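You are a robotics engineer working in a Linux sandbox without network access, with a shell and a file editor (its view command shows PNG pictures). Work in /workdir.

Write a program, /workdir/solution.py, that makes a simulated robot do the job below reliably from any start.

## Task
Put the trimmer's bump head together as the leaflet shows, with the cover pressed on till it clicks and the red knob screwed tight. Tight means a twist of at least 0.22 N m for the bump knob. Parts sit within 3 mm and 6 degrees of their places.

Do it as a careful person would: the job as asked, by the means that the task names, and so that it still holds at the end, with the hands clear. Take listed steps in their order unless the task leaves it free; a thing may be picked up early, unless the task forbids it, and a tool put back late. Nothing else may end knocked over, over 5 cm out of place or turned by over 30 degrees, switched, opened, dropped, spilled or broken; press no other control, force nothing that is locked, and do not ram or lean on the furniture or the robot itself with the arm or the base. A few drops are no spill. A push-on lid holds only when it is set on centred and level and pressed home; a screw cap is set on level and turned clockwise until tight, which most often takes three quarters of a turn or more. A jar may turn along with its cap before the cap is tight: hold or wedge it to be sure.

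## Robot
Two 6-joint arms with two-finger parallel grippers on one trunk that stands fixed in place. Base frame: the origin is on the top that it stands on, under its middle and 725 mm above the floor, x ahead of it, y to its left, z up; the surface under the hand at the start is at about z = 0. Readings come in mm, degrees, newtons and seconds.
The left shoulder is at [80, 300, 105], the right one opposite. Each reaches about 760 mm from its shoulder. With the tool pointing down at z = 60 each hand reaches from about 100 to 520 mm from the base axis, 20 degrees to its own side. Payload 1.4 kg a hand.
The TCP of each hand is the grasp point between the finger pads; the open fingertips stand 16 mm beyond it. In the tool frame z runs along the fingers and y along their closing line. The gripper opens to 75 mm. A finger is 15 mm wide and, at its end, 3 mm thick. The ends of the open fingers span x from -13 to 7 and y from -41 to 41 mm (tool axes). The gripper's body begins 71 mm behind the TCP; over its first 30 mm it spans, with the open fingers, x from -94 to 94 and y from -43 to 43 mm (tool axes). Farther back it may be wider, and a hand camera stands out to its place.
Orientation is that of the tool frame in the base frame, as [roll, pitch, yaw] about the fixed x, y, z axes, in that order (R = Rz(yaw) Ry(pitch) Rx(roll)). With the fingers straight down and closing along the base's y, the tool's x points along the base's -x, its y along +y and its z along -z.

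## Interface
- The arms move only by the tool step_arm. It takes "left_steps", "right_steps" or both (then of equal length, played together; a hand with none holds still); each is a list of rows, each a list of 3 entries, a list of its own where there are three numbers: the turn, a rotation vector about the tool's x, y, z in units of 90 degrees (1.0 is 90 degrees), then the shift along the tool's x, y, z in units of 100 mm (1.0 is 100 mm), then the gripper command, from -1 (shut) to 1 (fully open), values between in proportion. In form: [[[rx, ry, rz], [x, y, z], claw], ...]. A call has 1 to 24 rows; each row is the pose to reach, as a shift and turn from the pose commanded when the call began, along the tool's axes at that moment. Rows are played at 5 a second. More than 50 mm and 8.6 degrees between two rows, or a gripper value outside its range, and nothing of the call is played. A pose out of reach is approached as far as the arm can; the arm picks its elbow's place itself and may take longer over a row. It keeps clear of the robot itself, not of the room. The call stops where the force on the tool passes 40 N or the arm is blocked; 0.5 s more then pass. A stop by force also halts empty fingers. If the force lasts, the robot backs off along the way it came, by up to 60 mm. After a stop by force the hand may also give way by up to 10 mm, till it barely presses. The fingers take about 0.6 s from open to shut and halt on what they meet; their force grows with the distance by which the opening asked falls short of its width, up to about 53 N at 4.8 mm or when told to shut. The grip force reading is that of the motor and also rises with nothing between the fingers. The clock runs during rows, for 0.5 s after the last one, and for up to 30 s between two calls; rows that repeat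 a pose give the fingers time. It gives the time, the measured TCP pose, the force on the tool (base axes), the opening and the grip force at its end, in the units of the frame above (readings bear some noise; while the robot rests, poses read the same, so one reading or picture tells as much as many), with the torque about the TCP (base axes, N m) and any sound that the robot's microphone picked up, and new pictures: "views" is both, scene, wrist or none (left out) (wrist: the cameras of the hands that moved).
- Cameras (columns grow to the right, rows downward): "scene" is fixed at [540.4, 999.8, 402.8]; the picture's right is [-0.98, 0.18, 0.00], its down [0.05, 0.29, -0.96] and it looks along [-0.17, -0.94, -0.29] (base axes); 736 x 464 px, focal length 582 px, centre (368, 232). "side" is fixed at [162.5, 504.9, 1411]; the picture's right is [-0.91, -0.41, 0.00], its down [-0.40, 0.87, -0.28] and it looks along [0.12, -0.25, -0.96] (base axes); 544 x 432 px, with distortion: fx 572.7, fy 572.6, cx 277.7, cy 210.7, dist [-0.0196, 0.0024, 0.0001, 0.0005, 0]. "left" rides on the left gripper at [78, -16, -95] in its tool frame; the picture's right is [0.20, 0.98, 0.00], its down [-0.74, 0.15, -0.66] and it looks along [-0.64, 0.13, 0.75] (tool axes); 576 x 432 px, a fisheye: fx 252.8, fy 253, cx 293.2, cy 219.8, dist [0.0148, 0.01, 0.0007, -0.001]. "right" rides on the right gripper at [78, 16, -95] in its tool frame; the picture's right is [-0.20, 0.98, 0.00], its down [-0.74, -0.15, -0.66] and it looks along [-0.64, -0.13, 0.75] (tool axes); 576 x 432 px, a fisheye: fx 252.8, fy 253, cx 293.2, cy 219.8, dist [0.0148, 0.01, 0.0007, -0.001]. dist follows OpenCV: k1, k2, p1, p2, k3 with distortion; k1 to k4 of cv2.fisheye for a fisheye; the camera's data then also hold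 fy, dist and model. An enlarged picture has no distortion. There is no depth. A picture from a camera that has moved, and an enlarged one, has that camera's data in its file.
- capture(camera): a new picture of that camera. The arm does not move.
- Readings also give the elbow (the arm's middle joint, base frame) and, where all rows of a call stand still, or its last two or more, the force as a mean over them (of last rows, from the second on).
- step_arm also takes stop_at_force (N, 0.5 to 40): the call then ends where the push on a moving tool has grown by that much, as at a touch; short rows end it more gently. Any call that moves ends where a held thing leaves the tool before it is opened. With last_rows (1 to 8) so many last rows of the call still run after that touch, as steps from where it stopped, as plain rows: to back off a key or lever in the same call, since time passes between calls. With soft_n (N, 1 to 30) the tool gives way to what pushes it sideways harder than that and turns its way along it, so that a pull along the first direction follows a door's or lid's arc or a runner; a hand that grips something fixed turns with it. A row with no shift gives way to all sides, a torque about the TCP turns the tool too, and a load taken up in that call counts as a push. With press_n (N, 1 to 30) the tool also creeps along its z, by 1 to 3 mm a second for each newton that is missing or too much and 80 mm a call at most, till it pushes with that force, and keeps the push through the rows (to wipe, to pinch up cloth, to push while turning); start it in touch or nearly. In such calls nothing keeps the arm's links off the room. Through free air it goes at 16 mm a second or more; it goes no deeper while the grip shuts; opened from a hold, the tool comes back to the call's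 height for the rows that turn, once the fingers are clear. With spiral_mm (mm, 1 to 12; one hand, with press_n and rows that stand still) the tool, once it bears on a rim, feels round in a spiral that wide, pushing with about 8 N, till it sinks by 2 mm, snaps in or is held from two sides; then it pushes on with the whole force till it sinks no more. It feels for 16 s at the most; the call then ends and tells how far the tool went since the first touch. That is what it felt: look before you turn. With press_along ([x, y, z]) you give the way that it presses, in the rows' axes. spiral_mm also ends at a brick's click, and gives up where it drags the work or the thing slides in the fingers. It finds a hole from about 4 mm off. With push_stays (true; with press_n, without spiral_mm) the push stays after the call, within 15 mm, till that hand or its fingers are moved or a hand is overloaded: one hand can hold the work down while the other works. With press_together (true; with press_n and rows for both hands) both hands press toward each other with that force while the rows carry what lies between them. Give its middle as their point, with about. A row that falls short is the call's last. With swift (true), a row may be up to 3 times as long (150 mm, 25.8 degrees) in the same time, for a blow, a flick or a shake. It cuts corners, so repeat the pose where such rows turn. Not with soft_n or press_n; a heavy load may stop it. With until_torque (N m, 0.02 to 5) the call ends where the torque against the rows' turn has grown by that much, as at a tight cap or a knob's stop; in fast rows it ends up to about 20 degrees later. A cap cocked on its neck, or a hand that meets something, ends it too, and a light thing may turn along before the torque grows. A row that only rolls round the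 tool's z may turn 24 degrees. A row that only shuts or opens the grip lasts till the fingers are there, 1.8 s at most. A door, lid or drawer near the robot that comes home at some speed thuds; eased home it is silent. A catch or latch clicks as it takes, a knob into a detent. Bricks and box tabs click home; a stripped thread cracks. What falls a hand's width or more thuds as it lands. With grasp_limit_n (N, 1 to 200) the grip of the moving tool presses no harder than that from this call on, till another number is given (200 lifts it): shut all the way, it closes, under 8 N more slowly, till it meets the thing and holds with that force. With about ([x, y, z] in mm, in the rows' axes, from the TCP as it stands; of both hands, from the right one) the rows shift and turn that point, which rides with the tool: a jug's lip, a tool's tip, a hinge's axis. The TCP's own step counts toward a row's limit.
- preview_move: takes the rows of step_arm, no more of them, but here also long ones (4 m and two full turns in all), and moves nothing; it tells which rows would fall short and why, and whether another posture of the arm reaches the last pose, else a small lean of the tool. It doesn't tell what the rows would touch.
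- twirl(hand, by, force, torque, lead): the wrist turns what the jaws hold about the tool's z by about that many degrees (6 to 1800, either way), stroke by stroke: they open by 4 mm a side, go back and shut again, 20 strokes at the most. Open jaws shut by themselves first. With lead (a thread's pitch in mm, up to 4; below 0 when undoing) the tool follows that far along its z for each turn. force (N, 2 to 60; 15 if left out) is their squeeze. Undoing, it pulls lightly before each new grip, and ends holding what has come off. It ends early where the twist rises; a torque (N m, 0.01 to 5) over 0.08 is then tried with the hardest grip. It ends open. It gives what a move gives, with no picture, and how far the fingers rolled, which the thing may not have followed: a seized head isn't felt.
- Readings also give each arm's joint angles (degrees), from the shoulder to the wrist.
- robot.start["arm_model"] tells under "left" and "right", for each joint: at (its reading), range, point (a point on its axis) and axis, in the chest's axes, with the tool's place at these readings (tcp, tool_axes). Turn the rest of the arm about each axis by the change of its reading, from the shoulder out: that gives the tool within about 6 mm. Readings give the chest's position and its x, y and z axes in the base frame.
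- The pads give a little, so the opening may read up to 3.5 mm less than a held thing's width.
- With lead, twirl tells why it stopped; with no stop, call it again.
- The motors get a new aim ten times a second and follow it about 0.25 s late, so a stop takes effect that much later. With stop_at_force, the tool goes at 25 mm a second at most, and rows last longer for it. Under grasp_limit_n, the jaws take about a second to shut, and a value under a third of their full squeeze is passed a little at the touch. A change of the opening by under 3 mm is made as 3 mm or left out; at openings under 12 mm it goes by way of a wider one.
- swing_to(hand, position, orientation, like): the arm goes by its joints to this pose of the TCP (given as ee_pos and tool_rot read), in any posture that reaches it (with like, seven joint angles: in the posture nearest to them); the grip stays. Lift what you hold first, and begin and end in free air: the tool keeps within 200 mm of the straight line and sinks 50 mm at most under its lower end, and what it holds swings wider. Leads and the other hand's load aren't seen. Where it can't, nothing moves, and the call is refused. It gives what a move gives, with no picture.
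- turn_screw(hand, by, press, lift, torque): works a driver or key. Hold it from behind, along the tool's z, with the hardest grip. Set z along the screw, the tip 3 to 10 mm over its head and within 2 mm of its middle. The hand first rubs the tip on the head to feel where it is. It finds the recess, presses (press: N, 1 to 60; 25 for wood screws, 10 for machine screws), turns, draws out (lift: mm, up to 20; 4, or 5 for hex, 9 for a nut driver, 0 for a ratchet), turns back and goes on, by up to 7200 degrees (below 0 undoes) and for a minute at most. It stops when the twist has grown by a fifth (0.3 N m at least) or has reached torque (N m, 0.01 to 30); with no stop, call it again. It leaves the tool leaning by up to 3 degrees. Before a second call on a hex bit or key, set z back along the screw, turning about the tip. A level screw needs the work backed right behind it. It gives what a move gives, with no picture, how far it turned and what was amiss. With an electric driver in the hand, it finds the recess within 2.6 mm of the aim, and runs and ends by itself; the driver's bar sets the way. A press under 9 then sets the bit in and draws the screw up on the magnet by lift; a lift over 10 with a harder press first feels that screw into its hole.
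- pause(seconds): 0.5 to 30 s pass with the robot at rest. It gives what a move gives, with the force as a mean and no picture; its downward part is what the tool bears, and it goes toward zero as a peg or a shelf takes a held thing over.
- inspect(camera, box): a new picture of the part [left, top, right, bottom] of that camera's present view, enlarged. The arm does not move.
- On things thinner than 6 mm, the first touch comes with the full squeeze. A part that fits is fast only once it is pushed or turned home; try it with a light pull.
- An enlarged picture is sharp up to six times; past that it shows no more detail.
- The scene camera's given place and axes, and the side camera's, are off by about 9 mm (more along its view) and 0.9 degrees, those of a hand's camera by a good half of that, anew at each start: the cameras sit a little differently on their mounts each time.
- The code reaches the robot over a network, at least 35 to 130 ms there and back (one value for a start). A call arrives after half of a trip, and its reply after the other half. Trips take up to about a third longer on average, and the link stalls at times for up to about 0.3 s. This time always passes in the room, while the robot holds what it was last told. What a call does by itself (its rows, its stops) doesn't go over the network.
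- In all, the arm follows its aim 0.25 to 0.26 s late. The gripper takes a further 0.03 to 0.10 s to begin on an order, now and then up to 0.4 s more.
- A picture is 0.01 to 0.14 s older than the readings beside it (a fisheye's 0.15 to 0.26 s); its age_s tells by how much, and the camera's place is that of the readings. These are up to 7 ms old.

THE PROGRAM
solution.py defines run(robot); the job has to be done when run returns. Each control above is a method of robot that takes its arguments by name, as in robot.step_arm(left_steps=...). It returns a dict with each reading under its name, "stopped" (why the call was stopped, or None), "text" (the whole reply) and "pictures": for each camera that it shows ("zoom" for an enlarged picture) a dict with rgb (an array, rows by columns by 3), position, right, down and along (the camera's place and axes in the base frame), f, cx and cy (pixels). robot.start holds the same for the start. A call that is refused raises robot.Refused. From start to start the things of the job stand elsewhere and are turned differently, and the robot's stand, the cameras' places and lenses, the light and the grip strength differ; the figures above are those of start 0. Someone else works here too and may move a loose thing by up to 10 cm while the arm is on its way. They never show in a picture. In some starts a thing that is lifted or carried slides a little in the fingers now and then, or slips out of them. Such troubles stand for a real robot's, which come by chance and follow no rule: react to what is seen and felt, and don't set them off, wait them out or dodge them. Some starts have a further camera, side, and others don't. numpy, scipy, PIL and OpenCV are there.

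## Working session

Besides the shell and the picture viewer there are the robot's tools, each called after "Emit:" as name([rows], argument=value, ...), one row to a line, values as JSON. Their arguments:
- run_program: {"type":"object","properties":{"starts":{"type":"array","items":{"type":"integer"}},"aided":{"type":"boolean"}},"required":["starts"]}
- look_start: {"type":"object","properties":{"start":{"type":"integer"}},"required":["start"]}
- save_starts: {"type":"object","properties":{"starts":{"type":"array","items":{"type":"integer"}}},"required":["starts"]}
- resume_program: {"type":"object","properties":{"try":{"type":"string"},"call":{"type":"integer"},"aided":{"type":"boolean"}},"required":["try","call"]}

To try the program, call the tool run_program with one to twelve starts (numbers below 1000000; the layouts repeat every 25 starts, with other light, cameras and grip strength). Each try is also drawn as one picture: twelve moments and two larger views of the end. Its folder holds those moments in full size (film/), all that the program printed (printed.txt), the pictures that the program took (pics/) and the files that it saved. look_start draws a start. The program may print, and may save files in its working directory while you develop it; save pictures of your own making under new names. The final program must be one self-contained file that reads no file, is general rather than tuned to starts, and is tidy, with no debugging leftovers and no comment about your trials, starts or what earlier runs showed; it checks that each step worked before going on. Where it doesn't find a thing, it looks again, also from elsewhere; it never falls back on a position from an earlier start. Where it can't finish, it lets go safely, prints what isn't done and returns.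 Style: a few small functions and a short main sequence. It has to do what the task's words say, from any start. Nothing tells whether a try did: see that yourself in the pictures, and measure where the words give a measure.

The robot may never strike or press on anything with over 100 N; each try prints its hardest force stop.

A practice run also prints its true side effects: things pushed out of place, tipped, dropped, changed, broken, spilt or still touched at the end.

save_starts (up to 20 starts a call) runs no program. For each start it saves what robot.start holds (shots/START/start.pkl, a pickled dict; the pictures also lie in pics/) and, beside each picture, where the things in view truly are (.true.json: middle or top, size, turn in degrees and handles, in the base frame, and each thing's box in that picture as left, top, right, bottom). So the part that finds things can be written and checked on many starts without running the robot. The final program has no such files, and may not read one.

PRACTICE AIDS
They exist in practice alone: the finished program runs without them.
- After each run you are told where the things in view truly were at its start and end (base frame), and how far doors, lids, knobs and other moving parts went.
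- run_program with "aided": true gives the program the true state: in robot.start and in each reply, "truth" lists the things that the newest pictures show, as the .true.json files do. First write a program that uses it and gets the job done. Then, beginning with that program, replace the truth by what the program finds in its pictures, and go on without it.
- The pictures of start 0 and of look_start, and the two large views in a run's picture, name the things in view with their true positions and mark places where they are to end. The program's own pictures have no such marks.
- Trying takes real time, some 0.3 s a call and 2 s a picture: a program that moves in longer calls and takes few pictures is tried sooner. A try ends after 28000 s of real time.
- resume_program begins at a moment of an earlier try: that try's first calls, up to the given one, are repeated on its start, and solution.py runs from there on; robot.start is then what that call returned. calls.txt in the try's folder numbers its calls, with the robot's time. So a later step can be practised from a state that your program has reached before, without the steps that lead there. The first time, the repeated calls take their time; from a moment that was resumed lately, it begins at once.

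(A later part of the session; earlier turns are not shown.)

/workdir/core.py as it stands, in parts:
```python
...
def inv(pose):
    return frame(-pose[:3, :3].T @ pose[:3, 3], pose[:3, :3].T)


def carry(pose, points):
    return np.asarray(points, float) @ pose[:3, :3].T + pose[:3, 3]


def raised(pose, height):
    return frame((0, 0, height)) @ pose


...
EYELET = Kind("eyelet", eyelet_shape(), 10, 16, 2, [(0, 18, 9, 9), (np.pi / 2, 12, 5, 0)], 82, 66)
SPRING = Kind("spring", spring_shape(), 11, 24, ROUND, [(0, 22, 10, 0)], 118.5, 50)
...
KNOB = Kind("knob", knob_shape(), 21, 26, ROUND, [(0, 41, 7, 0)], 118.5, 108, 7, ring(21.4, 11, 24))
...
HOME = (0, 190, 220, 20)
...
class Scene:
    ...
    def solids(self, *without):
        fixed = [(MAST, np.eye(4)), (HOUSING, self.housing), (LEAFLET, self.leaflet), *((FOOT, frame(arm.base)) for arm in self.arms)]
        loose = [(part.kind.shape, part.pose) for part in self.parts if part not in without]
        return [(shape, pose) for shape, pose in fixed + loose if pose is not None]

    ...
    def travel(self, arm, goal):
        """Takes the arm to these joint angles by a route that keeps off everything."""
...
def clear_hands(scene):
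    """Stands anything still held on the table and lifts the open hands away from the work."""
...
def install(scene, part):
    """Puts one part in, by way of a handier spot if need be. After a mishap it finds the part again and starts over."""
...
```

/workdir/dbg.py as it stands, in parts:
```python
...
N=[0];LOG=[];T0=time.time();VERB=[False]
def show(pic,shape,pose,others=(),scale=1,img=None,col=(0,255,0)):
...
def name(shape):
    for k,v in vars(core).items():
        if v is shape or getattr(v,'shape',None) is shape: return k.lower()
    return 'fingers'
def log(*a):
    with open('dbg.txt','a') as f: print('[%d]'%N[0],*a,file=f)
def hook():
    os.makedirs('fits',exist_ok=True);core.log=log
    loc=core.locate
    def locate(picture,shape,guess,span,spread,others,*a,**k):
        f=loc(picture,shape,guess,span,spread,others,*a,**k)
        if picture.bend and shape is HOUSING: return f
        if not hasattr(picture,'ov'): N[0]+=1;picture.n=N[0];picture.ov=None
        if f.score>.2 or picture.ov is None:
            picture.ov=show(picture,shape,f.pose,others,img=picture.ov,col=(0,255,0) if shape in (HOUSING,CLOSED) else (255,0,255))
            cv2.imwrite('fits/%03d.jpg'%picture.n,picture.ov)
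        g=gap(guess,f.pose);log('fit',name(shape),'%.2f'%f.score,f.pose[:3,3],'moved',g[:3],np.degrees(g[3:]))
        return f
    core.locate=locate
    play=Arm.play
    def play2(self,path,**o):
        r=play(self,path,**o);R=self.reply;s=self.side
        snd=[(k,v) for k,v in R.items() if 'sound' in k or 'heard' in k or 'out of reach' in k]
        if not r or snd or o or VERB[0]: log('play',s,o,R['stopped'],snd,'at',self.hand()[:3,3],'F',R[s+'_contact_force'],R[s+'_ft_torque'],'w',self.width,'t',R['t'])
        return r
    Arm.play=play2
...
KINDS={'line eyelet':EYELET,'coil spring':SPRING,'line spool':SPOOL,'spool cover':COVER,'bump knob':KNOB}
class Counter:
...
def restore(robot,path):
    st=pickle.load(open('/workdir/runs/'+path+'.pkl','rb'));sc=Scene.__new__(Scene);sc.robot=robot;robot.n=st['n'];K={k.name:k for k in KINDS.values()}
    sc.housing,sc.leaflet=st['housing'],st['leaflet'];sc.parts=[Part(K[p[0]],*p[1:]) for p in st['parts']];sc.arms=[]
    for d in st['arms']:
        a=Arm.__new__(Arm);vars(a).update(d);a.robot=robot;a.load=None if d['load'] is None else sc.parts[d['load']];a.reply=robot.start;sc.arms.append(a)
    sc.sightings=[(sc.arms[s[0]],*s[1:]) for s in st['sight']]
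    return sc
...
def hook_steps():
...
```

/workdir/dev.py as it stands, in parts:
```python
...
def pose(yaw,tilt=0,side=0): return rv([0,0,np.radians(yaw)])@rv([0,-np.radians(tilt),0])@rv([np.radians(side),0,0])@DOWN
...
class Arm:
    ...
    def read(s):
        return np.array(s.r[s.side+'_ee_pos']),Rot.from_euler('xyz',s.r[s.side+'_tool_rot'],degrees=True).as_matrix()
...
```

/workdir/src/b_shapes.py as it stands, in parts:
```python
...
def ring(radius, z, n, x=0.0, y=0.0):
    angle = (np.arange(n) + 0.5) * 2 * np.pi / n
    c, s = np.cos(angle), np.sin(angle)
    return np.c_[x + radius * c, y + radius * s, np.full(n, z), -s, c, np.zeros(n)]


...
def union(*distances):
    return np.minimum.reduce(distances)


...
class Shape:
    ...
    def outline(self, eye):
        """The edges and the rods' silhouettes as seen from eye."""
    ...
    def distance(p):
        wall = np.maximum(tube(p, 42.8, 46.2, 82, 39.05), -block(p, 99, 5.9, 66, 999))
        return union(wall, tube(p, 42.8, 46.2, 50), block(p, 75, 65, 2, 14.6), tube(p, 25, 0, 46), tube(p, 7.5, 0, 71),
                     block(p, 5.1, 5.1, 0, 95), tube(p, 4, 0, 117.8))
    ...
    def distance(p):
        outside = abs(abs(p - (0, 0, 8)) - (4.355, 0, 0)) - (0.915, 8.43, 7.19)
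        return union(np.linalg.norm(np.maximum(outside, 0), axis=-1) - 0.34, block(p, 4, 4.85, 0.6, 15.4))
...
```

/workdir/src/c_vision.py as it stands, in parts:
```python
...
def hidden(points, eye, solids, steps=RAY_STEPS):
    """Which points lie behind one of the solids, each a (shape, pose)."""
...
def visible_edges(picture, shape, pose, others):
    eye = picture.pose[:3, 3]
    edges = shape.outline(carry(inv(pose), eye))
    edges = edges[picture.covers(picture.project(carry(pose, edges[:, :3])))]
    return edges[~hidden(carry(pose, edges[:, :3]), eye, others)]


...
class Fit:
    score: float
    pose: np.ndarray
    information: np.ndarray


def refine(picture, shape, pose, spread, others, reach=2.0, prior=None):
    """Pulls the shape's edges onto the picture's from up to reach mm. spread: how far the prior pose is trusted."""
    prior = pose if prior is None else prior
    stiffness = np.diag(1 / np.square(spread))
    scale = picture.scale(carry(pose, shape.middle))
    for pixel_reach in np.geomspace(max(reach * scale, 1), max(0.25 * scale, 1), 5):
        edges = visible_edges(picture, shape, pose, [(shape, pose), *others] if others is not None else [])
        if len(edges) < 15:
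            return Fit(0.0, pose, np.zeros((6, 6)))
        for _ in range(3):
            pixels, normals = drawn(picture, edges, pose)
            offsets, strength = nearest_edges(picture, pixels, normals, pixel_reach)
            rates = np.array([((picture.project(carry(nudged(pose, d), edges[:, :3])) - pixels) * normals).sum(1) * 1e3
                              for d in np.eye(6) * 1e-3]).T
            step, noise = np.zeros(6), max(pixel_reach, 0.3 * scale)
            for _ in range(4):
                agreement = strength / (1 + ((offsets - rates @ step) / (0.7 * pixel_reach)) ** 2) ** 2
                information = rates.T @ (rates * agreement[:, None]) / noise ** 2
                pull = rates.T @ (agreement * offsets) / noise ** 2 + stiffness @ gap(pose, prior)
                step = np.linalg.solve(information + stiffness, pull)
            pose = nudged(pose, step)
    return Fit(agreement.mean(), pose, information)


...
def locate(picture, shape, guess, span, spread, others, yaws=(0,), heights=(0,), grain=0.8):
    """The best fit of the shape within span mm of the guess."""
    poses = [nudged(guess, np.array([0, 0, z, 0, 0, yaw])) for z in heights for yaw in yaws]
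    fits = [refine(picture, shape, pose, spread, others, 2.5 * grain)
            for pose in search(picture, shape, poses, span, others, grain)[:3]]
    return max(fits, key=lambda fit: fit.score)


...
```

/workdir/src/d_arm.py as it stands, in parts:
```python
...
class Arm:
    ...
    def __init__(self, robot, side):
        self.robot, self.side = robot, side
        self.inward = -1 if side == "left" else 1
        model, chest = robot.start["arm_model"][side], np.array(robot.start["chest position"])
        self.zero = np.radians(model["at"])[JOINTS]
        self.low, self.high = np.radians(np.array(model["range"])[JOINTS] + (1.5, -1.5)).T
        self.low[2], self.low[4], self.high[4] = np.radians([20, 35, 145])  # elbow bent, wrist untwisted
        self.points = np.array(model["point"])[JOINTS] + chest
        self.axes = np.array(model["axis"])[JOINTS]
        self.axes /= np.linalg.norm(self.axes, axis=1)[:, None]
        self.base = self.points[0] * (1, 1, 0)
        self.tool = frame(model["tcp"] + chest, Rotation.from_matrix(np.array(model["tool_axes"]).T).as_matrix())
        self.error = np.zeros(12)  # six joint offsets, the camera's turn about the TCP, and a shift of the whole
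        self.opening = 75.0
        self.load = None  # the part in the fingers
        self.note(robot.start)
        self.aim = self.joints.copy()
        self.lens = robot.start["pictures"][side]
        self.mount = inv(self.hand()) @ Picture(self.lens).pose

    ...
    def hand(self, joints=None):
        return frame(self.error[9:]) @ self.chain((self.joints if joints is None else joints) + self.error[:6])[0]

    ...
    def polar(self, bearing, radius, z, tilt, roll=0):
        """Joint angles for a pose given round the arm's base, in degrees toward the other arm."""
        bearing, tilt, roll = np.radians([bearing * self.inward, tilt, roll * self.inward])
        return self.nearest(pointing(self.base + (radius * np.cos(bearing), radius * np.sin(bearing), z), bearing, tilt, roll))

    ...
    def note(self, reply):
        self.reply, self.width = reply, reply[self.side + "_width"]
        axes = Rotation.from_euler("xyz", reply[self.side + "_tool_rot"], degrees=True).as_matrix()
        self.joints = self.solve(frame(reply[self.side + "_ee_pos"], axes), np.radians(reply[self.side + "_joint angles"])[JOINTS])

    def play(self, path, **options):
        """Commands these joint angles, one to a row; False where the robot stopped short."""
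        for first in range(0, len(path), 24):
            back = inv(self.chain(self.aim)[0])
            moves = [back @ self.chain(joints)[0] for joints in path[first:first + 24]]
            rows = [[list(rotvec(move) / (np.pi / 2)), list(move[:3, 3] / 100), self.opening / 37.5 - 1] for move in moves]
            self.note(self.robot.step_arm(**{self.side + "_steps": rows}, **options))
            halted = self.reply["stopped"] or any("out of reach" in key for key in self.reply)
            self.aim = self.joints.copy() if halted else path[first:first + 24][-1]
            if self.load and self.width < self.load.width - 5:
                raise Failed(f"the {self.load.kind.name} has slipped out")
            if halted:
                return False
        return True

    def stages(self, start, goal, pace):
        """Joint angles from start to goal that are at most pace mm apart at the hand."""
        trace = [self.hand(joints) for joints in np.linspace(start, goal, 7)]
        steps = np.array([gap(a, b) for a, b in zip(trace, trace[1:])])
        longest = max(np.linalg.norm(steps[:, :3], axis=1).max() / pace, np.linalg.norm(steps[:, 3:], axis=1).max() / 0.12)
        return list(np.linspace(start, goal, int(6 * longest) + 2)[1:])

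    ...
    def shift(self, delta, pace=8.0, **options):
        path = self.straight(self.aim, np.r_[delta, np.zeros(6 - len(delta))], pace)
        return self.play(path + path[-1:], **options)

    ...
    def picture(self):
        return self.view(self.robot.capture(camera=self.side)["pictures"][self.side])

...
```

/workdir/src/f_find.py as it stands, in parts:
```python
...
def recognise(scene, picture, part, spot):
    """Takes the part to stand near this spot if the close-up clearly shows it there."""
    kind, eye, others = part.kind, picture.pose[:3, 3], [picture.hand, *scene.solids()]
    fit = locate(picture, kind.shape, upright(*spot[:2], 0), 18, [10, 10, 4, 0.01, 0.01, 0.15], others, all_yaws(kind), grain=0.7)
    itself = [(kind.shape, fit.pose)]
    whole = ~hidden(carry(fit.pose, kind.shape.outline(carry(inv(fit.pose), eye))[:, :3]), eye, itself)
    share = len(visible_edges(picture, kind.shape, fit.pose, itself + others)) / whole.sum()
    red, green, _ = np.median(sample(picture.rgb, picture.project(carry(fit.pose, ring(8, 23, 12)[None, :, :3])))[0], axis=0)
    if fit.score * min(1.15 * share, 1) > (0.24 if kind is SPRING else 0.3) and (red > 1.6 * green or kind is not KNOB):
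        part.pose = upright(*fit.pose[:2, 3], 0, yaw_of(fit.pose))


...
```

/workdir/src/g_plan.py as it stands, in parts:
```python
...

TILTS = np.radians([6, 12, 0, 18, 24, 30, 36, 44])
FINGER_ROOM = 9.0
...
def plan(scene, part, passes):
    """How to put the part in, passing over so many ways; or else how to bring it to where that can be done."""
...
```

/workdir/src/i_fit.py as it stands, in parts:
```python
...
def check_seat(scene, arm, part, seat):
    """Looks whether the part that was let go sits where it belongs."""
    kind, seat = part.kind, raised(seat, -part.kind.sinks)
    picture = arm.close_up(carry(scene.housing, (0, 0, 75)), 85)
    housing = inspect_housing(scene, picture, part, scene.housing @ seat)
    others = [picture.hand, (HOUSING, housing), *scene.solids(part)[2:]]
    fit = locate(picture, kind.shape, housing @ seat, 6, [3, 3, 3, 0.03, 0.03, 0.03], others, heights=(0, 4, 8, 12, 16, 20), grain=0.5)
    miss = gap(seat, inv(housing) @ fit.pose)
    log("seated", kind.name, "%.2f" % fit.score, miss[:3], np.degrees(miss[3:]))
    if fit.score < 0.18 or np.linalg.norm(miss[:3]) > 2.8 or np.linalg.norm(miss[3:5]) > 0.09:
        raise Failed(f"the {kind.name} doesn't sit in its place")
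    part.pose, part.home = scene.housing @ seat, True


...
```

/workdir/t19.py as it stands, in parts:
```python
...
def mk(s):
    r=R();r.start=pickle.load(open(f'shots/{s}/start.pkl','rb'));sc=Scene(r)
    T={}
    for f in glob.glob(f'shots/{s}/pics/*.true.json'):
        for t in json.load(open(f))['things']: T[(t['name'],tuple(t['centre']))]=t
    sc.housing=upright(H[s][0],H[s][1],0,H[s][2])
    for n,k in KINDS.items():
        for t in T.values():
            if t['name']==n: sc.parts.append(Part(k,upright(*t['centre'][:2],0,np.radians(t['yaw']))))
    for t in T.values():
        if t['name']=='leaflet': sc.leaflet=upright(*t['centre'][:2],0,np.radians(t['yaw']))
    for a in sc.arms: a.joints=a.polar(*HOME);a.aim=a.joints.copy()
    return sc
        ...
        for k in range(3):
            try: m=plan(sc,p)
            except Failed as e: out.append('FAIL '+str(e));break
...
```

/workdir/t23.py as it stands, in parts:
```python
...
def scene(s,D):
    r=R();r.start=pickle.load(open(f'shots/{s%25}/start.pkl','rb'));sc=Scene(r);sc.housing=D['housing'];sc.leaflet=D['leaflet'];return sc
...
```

Emit:
resume_program(try="033_start5", call=66)

```text
start 5: the program ran to its end; ended at 139 s after 40 calls; force stops 0; side effects: none; picture: runs/036_start5/film.png
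truly, at the start (base frame, mm): line eyelet middle [329.0, 248.0, 8.0], turned 97.0 degrees; line eyelet middle [541.0, 297.0, 8.0], turned 77.0 degrees; coil spring middle [430.0, 39.0, 12.0], turned -135.0 degrees; line spool middle [249.0, 78.0, 24.0], turned -45.0 degrees; spool cover middle [236.0, -88.0, 11.0], turned 50.0 degrees; bump knob middle [431.0, -43.0, 13.0], turned -86.0 degrees; flower pot middle [382.0, -410.0, 37.0], turned -135.0 degrees; flower pot middle [269.0, -481.0, 60.0], turned -135.0 degrees; leaflet middle [549.0, -149.0, 133.0], turned -136.0 degrees
truly, at the end (base frame, mm): line eyelet middle [329.0, 248.0, 8.0], turned 97.0 degrees; line eyelet middle [541.0, 297.0, 8.0], turned 77.0 degrees; coil spring middle [430.0, 39.0, 12.0], turned -135.0 degrees; line spool middle [249.0, 78.0, 24.0], turned -45.0 degrees; spool cover middle [236.0, -88.0, 11.0], turned 50.0 degrees; bump knob middle [431.0, -43.0, 13.0], turned -86.0 degrees; flower pot middle [269.0, -481.0, 60.0], turned -135.0 degrees; flower pot middle [382.0, -410.0, 37.0], turned -135.0 degrees; leaflet middle [549.0, -149.0, 133.0], turned -136.0 degrees
```

View /workdir/runs/036_start5/sheet.png

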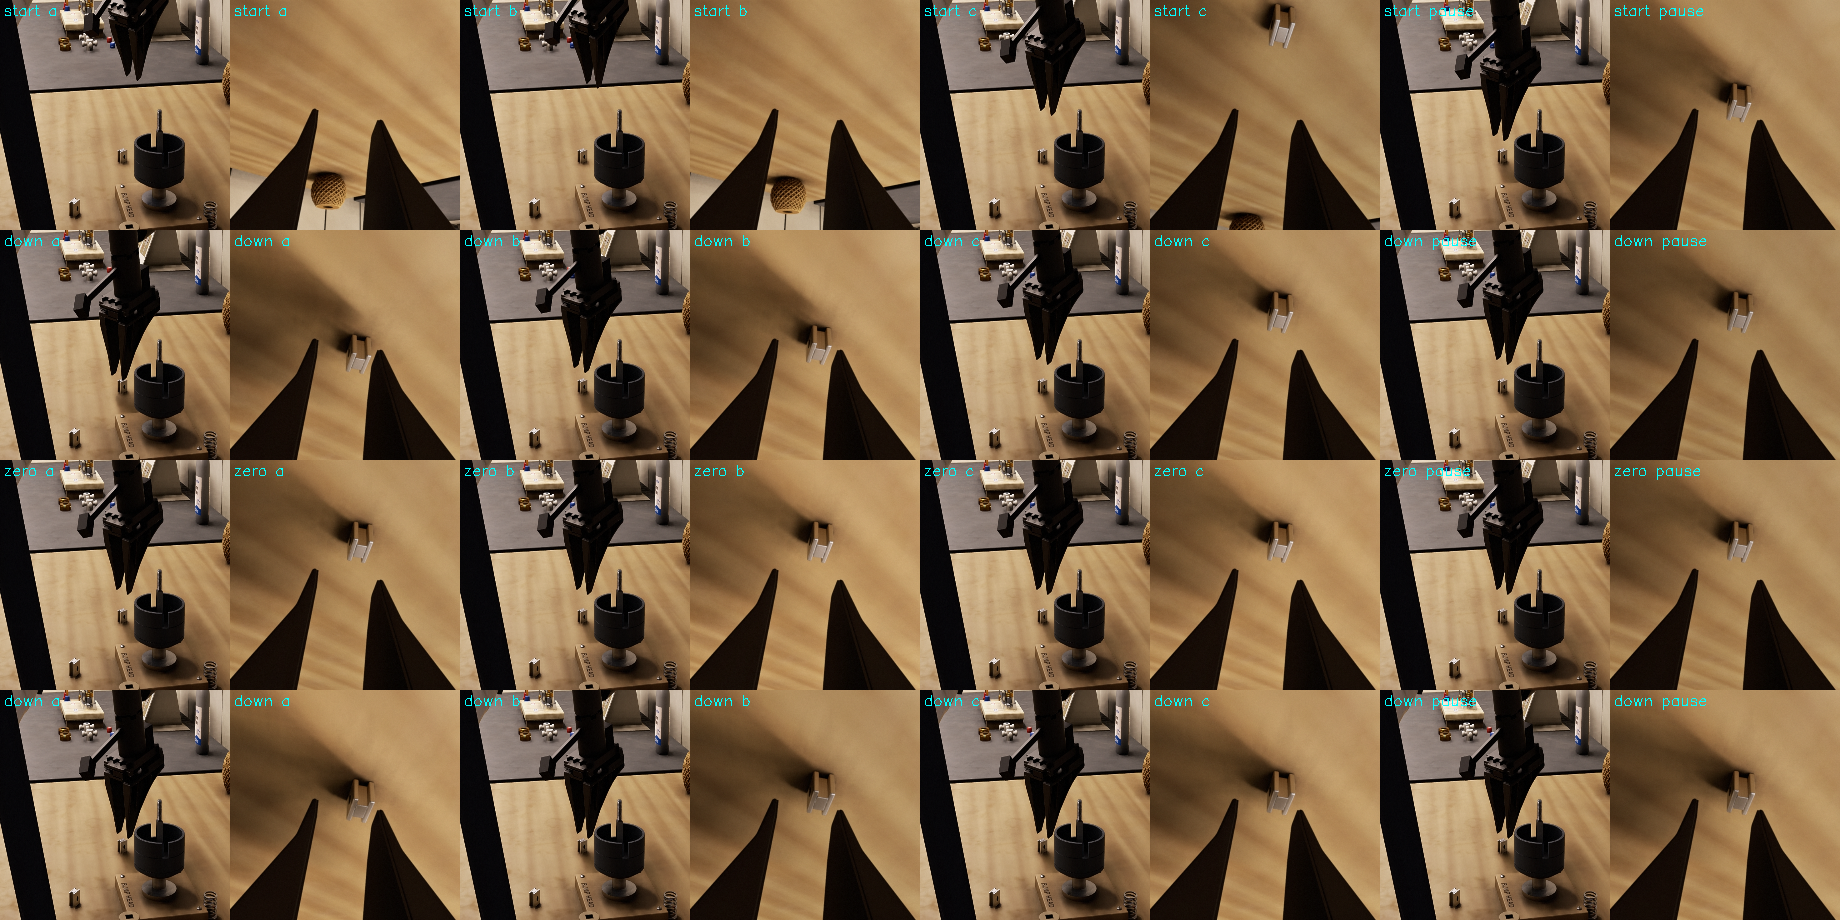

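```bash
cd /workdir && cat > solution.py <<'E'
import sys; sys.path.insert(0,'/workdir')
from dbg import *
def run(robot):
    hook();robot=Counter(robot);sc=restore(robot,'033_start5/clear_67');a=sc.arms[0];a.note(robot.start)
    def shot():
        p=robot.inspect(camera='left',box=[190,20,390,220])['pictures']['zoom'];g=cv2.cvtColor(p['rgb'],cv2.COLOR_RGB2GRAY).astype(np.float32)
        return g-cv2.GaussianBlur(g,(0,0),12),p['f']
    def drift():
        t=a.reply['t'];A,f=shot();a.note(robot.pause(seconds=3));B,f=shot()
        (dx,dy),r=cv2.phaseCorrelate(A,B,cv2.createHanningWindow(A.shape[::-1],cv2.CV_32F));return '%.2f,%.2f(%.2f)'%(np.degrees(dx/f),np.degrees(dy/f),r)
    for r,z,tilt in ((460,80,25),(500,80,25),(530,80,25),(540,80,40),(575,80,40),(380,100,0),(400,100,0),(430,90,6),(450,70,10),(300,150,0)):
        g=a.polar(-3,r,z,tilt);t0=a.reply['t'];path=a.stages(a.aim,g,30);a.play(path+path[-1:]);x=a.reply['t']-t0-.2*len(path)-.7;d=[drift()]
        for dz in (-14,14):
            t0=a.reply['t'];a.shift((0,0,dz));d+=['%.1fs'%(a.reply['t']-t0),drift()]
        print(r,z,tilt,np.degrees(g[1:4]),'extra %.1f'%x,*d)
E
```

```text
(no output)
```

Emit:
resume_program(try="033_start5", call=66)

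```text
start 5: the program ran to its end; ended at 271 s after 120 calls; force stops 0; side effects: none; picture: runs/037_start5/film.png
truly, at the start (base frame, mm): line eyelet middle [329.0, 248.0, 8.0], turned 97.0 degrees; line eyelet middle [541.0, 297.0, 8.0], turned 77.0 degrees; coil spring middle [430.0, 39.0, 12.0], turned -135.0 degrees; line spool middle [249.0, 78.0, 24.0], turned -45.0 degrees; spool cover middle [236.0, -88.0, 11.0], turned 50.0 degrees; bump knob middle [431.0, -43.0, 13.0], turned -86.0 degrees; flower pot middle [382.0, -410.0, 37.0], turned -135.0 degrees; flower pot middle [269.0, -481.0, 60.0], turned -135.0 degrees; leaflet middle [549.0, -149.0, 133.0], turned -136.0 degrees
truly, at the end (base frame, mm): line eyelet middle [329.0, 248.0, 8.0], turned 97.0 degrees; line eyelet middle [541.0, 297.0, 8.0], turned 77.0 degrees; coil spring middle [430.0, 39.0, 12.0], turned -135.0 degrees; line spool middle [249.0, 78.0, 24.0], turned -45.0 degrees; spool cover middle [236.0, -88.0, 11.0], turned 50.0 degrees; bump knob middle [431.0, -43.0, 13.0], turned -86.0 degrees; flower pot middle [269.0, -481.0, 60.0], turned -135.0 degrees; flower pot middle [382.0, -410.0, 37.0], turned -135.0 degrees; leaflet middle [549.0, -149.0, 133.0], turned -136.0 degrees
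460 80 25 [33.7 72.8 53.5] extra -0.0 -0.54,2.82(0.69) 1.2s -0.04,0.05(0.90) 1.2s -0.03,-0.08(0.91)
500 80 25 [45.1 53.7 61.1] extra 0.1 -0.12,0.37(0.80) 1.2s -0.06,0.05(0.89) 1.2s -0.03,-0.09(0.85)
530 80 25 [59.2 27.7 73. ] extra 0.1 -0.80,16.79(0.09) 1.3s 0.85,-5.95(0.48) 1.2s -1.93,13.50(0.19)
540 80 40 [39.5 68.8 36.7] extra 0.1 0.00,-0.02(0.18) 1.2s -0.07,0.18(0.67) 1.3s -0.06,-0.03(0.68)
575 80 40 [50.1 50.4 44.5] extra 0.1 -0.01,0.03(0.77) 1.2s -0.00,0.01(0.74) 1.2s 0.00,0.01(0.77)
380 100 0 [39.5 57.7 86.5] extra 0.1 0.00,0.00(0.67) 1.3s 0.00,-0.00(0.63) 1.2s 0.00,-0.00(0.67)
400 100 0 [42.6 52.  86.5] extra 0.1 -0.00,-0.00(0.69) 1.3s -0.00,0.00(0.73) 1.2s 0.00,0.00(0.68)
430 90 6 [49.  42.9 86.5] extra 0.1 -0.00,0.01(0.73) 1.2s -0.00,0.01(0.70) 1.3s -0.00,0.00(0.76)
450 70 10 [49.9 45.7 79.4] extra 0.1 -0.00,0.03(0.78) 1.2s -0.01,0.03(0.74) 1.3s -0.00,-0.02(0.78)
300 150 0 [18.7 77.6 86.5] extra 0.1 -0.00,0.03(0.90) 1.2s -0.01,0.01(0.88) 1.3s 0.03,-0.02(0.91)
```

```bash
cd /workdir && python3 - <<'E'
import re
def sub(f,a,b,n=1):
    s=open(f).read();assert s.count(a)>=1,(f,a);open(f,'w').write(s.replace(a,b) if n==0 else s.replace(a,b,n))
sub('src/d_arm.py',"np.radians([20, 35, 145])  # elbow bent, wrist untwisted","np.radians([40, 35, 145])  # elbow well bent, wrist untwisted")
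sub('src/g_plan.py',"[6, 12, 0, 18, 24, 30, 36, 44]","[6, 12, 0, 18, 24, 30, 37, 44, 51]")
# share of the outline
sub('src/c_vision.py','''    score: float
    pose: np.ndarray
    information: np.ndarray
''','''    score: float
    share: float  # how much of the outline isn't hidden by other things
    pose: np.ndarray
    information: np.ndarray
''')
sub('src/c_vision.py',"return Fit(0.0, pose, np.zeros((6, 6)))","return Fit(0.0, 0.0, pose, np.zeros((6, 6)))")
sub('src/c_vision.py',"    return Fit(agreement.mean(), pose, information)","""    whole = edges if others is None else visible_edges(picture, shape, pose, [(shape, pose)])
    return Fit(agreement.mean(), min(len(edges) / max(len(whole), 1), 1), pose, information)""")
sub('src/c_vision.py',"return max(fits, key=lambda fit: fit.score)","return max(fits, key=lambda fit: fit.score * fit.share)")
sub('src/f_find.py','''    kind, eye, others = part.kind, picture.pose[:3, 3], [picture.hand, *scene.solids()]
''','''    kind, others = part.kind, [picture.hand, *scene.solids()]
''')
sub('src/f_find.py','''    itself = [(kind.shape, fit.pose)]
    whole = ~hidden(carry(fit.pose, kind.shape.outline(carry(inv(fit.pose), eye))[:, :3]), eye, itself)
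    share = len(visible_edges(picture, kind.shape, fit.pose, itself + others)) / whole.sum()
''','''    body = carry(fit.pose, ring(0.6 * kind.radius, 8, 8)[:, :3])
    free = union(*(shape.distance(carry(inv(pose), body)) for shape, pose in others)).min() > -2
''')
sub('src/f_find.py','''    if fit.score * min(1.15 * share, 1) > (0.24 if kind is SPRING else 0.3) and (red > 1.6 * green or kind is not KNOB):
''','''    clear = fit.score * min(1.25 * fit.share, 1) > {SPRING: 0.24, EYELET: 0.33}.get(kind, 0.3)
    if clear and free and fit.share > 0.65 and (red > 1.6 * green or kind is not KNOB):
''')
sub('src/d_arm.py','''        for first in range(0, len(path), 24):
''','''        path = [joints for a, b in zip([self.aim, *path], path) for joints in self.stages(a, b, 45, 0.14)]
        for first in range(0, len(path), 24):
''')
sub('src/d_arm.py','''    def stages(self, start, goal, pace):
        """Joint angles from start to goal that are at most pace mm apart at the hand."""''','''    def stages(self, start, goal, pace, angle=0.12):
        """Joint angles from start to goal that are at most pace mm and this angle apart at the hand."""''')
sub('src/d_arm.py',"axis=1).max() / 0.12)","axis=1).max() / angle)")
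sub('src/i_fit.py','''    fit = locate(picture, kind.shape, housing @ seat, 6, [3, 3, 3, 0.03, 0.03, 0.03], others, heights=(0, 4, 8, 12, 16, 20), grain=0.5)
''','''    fits = [refine(picture, kind.shape, housing @ raised(seat, z), [0.15, 0.15, 3, 0.02, 0.02, 0.02], others, 1.5) for z in range(0, 19, 2)]
    fit = max(fits, key=lambda fit: fit.score * fit.share)
''')
sub('src/i_fit.py','''"%.2f" % fit.score, miss[:3], np.degrees(miss[3:]))''','''"%.2f" % fit.score, miss[:3], np.degrees(miss[3:]), " ".join("%.2f" % f.score for f in fits))
    log.draw(picture, kind.shape, fit.pose, others)''')
sub('dbg.py',"def hook():","""def draw(picture,shape,pose,others):
    if not hasattr(picture,'ov'): N[0]+=1;picture.n=N[0];picture.ov=None
    picture.ov=show(picture,shape,pose,others,img=picture.ov,col=(255,0,255));cv2.imwrite('fits/%03d.jpg'%picture.n,picture.ov)
log.draw=draw
def hook():""")
sub('dbg.py',"log('fit',name(shape),'%.2f'%f.score,","log('fit',name(shape),'%.2f/%.2f'%(f.score,f.share),")
sub('t19.py',"    for n,k in KINDS.items():","    sc.parts=[]\n    for n,k in KINDS.items():")
sub('t19.py',"plan(sc,p)","plan(sc,p,0)")
E
python3 build.py; (python3 t19.py 0 1 2 3 4 5 6 7 8 9 10 11 12 > tmp/p1.txt &  python3 t19.py 13 14 15 16 17 18 19 20 21 22 23 24 > tmp/p2.txt; wait); cat tmp/p1.txt tmp/p2.txt
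```

```text
0 2s eyeL t12 w18 o-54/62 | eyeL t6 w18 o-36/74 | sprL t24 w22 o-18/-22 | spoL t6 w29 o22/-6 | covL t6 w50 o3/-6 | knoL t6 w41 o5/-6 sw171
1 2s eyeL t12 w12 o76/-24 | eyeL t6 w18 o-73/76 | sprL t12 w22 o1/-4 | spoL t12 w29 o2/-19 | covL t12 w50 o-1/-4 | knoL t24 w41 o-55/-4 sw163
2 1s eyeL t6 w18 o-79/83 | eyeL t6 w18 o-26/-71 | sprL t6 w22 o6/6 | spoL t6 w29 o5/6 | covL t6 w50 o-4/6 | knoL t6 w41 o25/6 sw171
3 1s eyeL t6 w18 o15/75 | eyeL t6 w12 o65/-2 | sprL t12 w22 o-44/-8 | spoL t12 w29 o-14/-8 | covL t12 w50 o5/6 | knoL t6 w41 o-73/6 sw171
4 1s eyeL t6 w18 o-63/80 | eyeR t6 w18 o-81/-9 | sprL t6 w22 o4/-2 | spoL t18 w29 o-67/-2 | covL t12 w50 o65/-2 | knoL t6 w41 o-2/-2 sw171
5 2s eyeL t6 w18 o-72/65 | eyeL t6 w18 o77/75 | sprL t12 w22 o-9/-4 | spoL t12 w29 o4/-19 | covL t12 w50 o-4/-4 | knoL t18 w41 o1/-4 sw163
6 3s eyeL t6 w18 o-37/-57 | eyeL t6 w18 o-84/-47 | sprL t6 w22 o1/37 | spoL t12 w29 o-27/37 | covL t12 w50 o6/-7 | knoR t6 w41 o5/16 ->(340,-60) | knoL t6 w41 o19/-7 sw171
7 4s eyeL t6 w18 o-61/87 | eyeL t6 w18 o22/-66 | FAIL the spring can't be reached | spoL t6 w29 o-64/11 | covL t6 w50 o-7/-3 | knoL t6 w41 o-2/-3 sw171
8 2s eyeL t6 w18 o3/67 | eyeL t12 w18 o20/78 | sprL t12 w22 o-2/-2 | spoL t12 w29 o32/-17 | covL t18 w50 o-14/-2 | knoL t12 w41 o-12/-2 sw163
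9 1s eyeL t6 w18 o67/77 | eyeL t6 w18 o-36/-88 | sprL t6 w22 o-5/-5 | spoL t6 w29 o73/-5 | covL t6 w50 o5/-5 | knoL t6 w41 o-5/-5 sw171
10 1s eyeL t24 w12 o-5/-34 | eyeR t6 w18 o54/-28 | sprR t6 w22 o6/-31 | spoR t12 w29 o-1/-31 | covR t6 w50 o-2/-1 | knoR t6 w41 o6/-1 sw189
11 1s eyeL t6 w18 o-48/-45 | eyeL t6 w18 o-53/-35 | sprL t6 w22 o1/-40 | spoL t6 w29 o11/-40 | covR t12 w50 o5/-4 | knoL t6 w41 o-35/4 sw171
12 1s eyeL t6 w18 o-53/73 | eyeL t6 w12 o-75/0 | sprL t6 w22 o-2/-8 | spoL t6 w29 o-22/-8 | covL t6 w50 o0/6 | knoL t6 w41 o3/6 sw171
13 1s eyeR t6 w18 o-103/85 | eyeR t6 w12 o-56/8 | sprR t6 w22 o3/2 | spoR t12 w29 o33/2 | covR t6 w50 o-6/2 | knoR t6 w41 o-2/2 sw189
14 4s FAIL the eyelet can't be reached | eyeL t6 w18 o-42/-72 | sprL t6 w22 o2/24 | spoL t37 w29 o2/0 ->(310,30) | spoL t6 w29 o0/24 | covL t18 w50 o-3/-5 | knoL t6 w41 o14/-5 sw171
15 1s eyeL t6 w18 o-80/71 | eyeL t6 w18 o5/83 | sprL t12 w22 o-2/-12 | spoL t12 w29 o-2/-12 | covL t12 w50 o-7/2 | knoL t18 w41 o-46/2 sw163
16 1s eyeL t6 w18 o-37/9 | eyeR t30 w12 o59/56 ->(160,-60) | eyeR t6 w18 o-34/-81 | sprR t6 w22 o-20/1 | spoR t12 w29 o0/1 | covR t6 w50 o0/1 | knoR t6 w41 o0/1 sw189
17 2s eyeL t6 w18 o87/61 | eyeL t6 w12 o-41/-16 | sprL t24 w22 o-2/-23 | spoL t12 w29 o1/-23 | covL t6 w50 o-7/7 | knoL t6 w41 o-2/7 sw171
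18 2s eyeL t24 w18 o54/7 | eyeR t6 w18 o18/-68 | sprR t12 w22 o-7/15 | spoR t12 w29 o1/15 | covR t12 w50 o6/0 | knoR t24 w41 o-4/0 sw171
19 3s eyeL t12 w12 o-11/-26 | eyeL t6 w18 o-18/75 | sprL t6 w22 o21/-20 | spoL t12 w29 o-25/-20 | covR t6 w50 o-4/-2 ->(280,0) | covL t6 w50 o0/-5 | knoL t6 w41 o-13/-5 sw171
20 2s eyeL t6 w18 o21/60 | eyeL t6 w18 o-25/73 | sprL t6 w22 o68/-23 | spoL t6 w29 o-40/-23 | covR t6 w50 o4/7 ->(400,0) | covL t6 w50 o0/6 | knoL t6 w41 o6/6 sw171
21 6s eyeL t6 w18 o-53/69 | eyeL t6 w18 o40/81 | FAIL the spring can't be reached | spoL t12 w29 o37/-14 | covR t6 w50 o-6/-2 ->(280,-30) | covL t6 w50 o0/0 | knoL t6 w41 o18/0 sw171
22 5s eyeL t12 w12 o-13/-60 | eyeL t6 w18 o-87/36 | sprL t6 w22 o0/32 | spoL t51 w29 o-26/65 ->(400,-30) | spoL t12 w29 o34/32 | covL t24 w50 o-28/2 | knoL t6 w41 o-5/2 sw171
23 2s eyeL t6 w18 o-9/-57 | eyeL t12 w18 o50/-48 | sprL t6 w22 o-3/37 | spoL t12 w29 o6/37 | covR t24 w50 o-4/7 | knoL t18 w41 o-25/7 sw171
24 2s eyeL t44 w18 o79/35 ->(460,90) | eyeL t6 w18 o34/58 | eyeL t6 w18 o-69/70 | sprL t24 w22 o15/-25 | spoL t12 w29 o-19/-25 | covL t6 w50 o6/4 | knoL t6 w41 o-2/4 sw180
```

```bash
cd /workdir && cat >> dbg.py <<'E'
def cont(robot,path,upto=6):
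    hook();hook_steps();sc=restore(Counter(robot),path)
    for a in sc.arms: a.low[2]=np.radians(40)
    try:
        for p in sc.parts[:upto]:
            if not p.home: core.install(sc,p)
        print('assembled')
    except Failed as e: print('stopped',e)
    core.clear_hands(sc)
    for a in sc.arms: sc.travel(a,a.polar(*HOME))
    print('real %.0f'%(time.time()-T0))
E
cat > solution.py <<'E'
import sys; sys.path.insert(0,'/workdir')
import dbg
def run(robot):
    dbg.cont(robot,'033_start12/install1_101')
E
```

```text
(no output)
```

Emit:
resume_program(try="033_start12", call=101)

```text
start 12: the program ran to its end; ended at 736 s after 324 calls; force stops 0; side effects: none; picture: runs/038_start12/film.png
truly, at the start (base frame, mm): line eyelet middle [473.0, 376.0, 8.0], turned 137.0 degrees; line eyelet middle [375.0, 104.0, 8.0], turned 163.0 degrees; coil spring middle [468.0, 159.0, 12.0], turned -112.0 degrees; line spool middle [368.0, 218.0, 24.0], turned 53.0 degrees; spool cover middle [300.0, -62.0, 11.0], turned -41.0 degrees; bump knob middle [188.0, -94.0, 13.0], turned 96.0 degrees; flower pot middle [240.0, -410.0, 37.0], turned -135.0 degrees; flower pot middle [127.0, -481.0, 60.0], turned -135.0 degrees; leaflet middle [516.0, -89.0, 133.0], turned -136.0 degrees
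truly, at the end (base frame, mm): line eyelet middle [240.0, 99.0, 74.0], turned 45.0 degrees; line eyelet middle [297.0, 155.0, 74.0], turned -133.0 degrees; coil spring middle [268.0, 128.0, 62.0], turned -140.0 degrees; line spool middle [269.0, 127.0, 78.0], turned 45.0 degrees; spool cover middle [269.0, 127.0, 87.0], turned -26.0 degrees; bump knob middle [269.0, 127.0, 114.0], turned 139.0 degrees; flower pot middle [240.0, -410.0, 37.0], turned -135.0 degrees; flower pot middle [127.0, -481.0, 60.0], turned -135.0 degrees; leaflet middle [516.0, -89.0, 133.0], turned -136.0 degrees
Trying again: the eyelet isn't where it was.
Trying again: the spring doesn't go down to its seat.
assembled
real 1183
```

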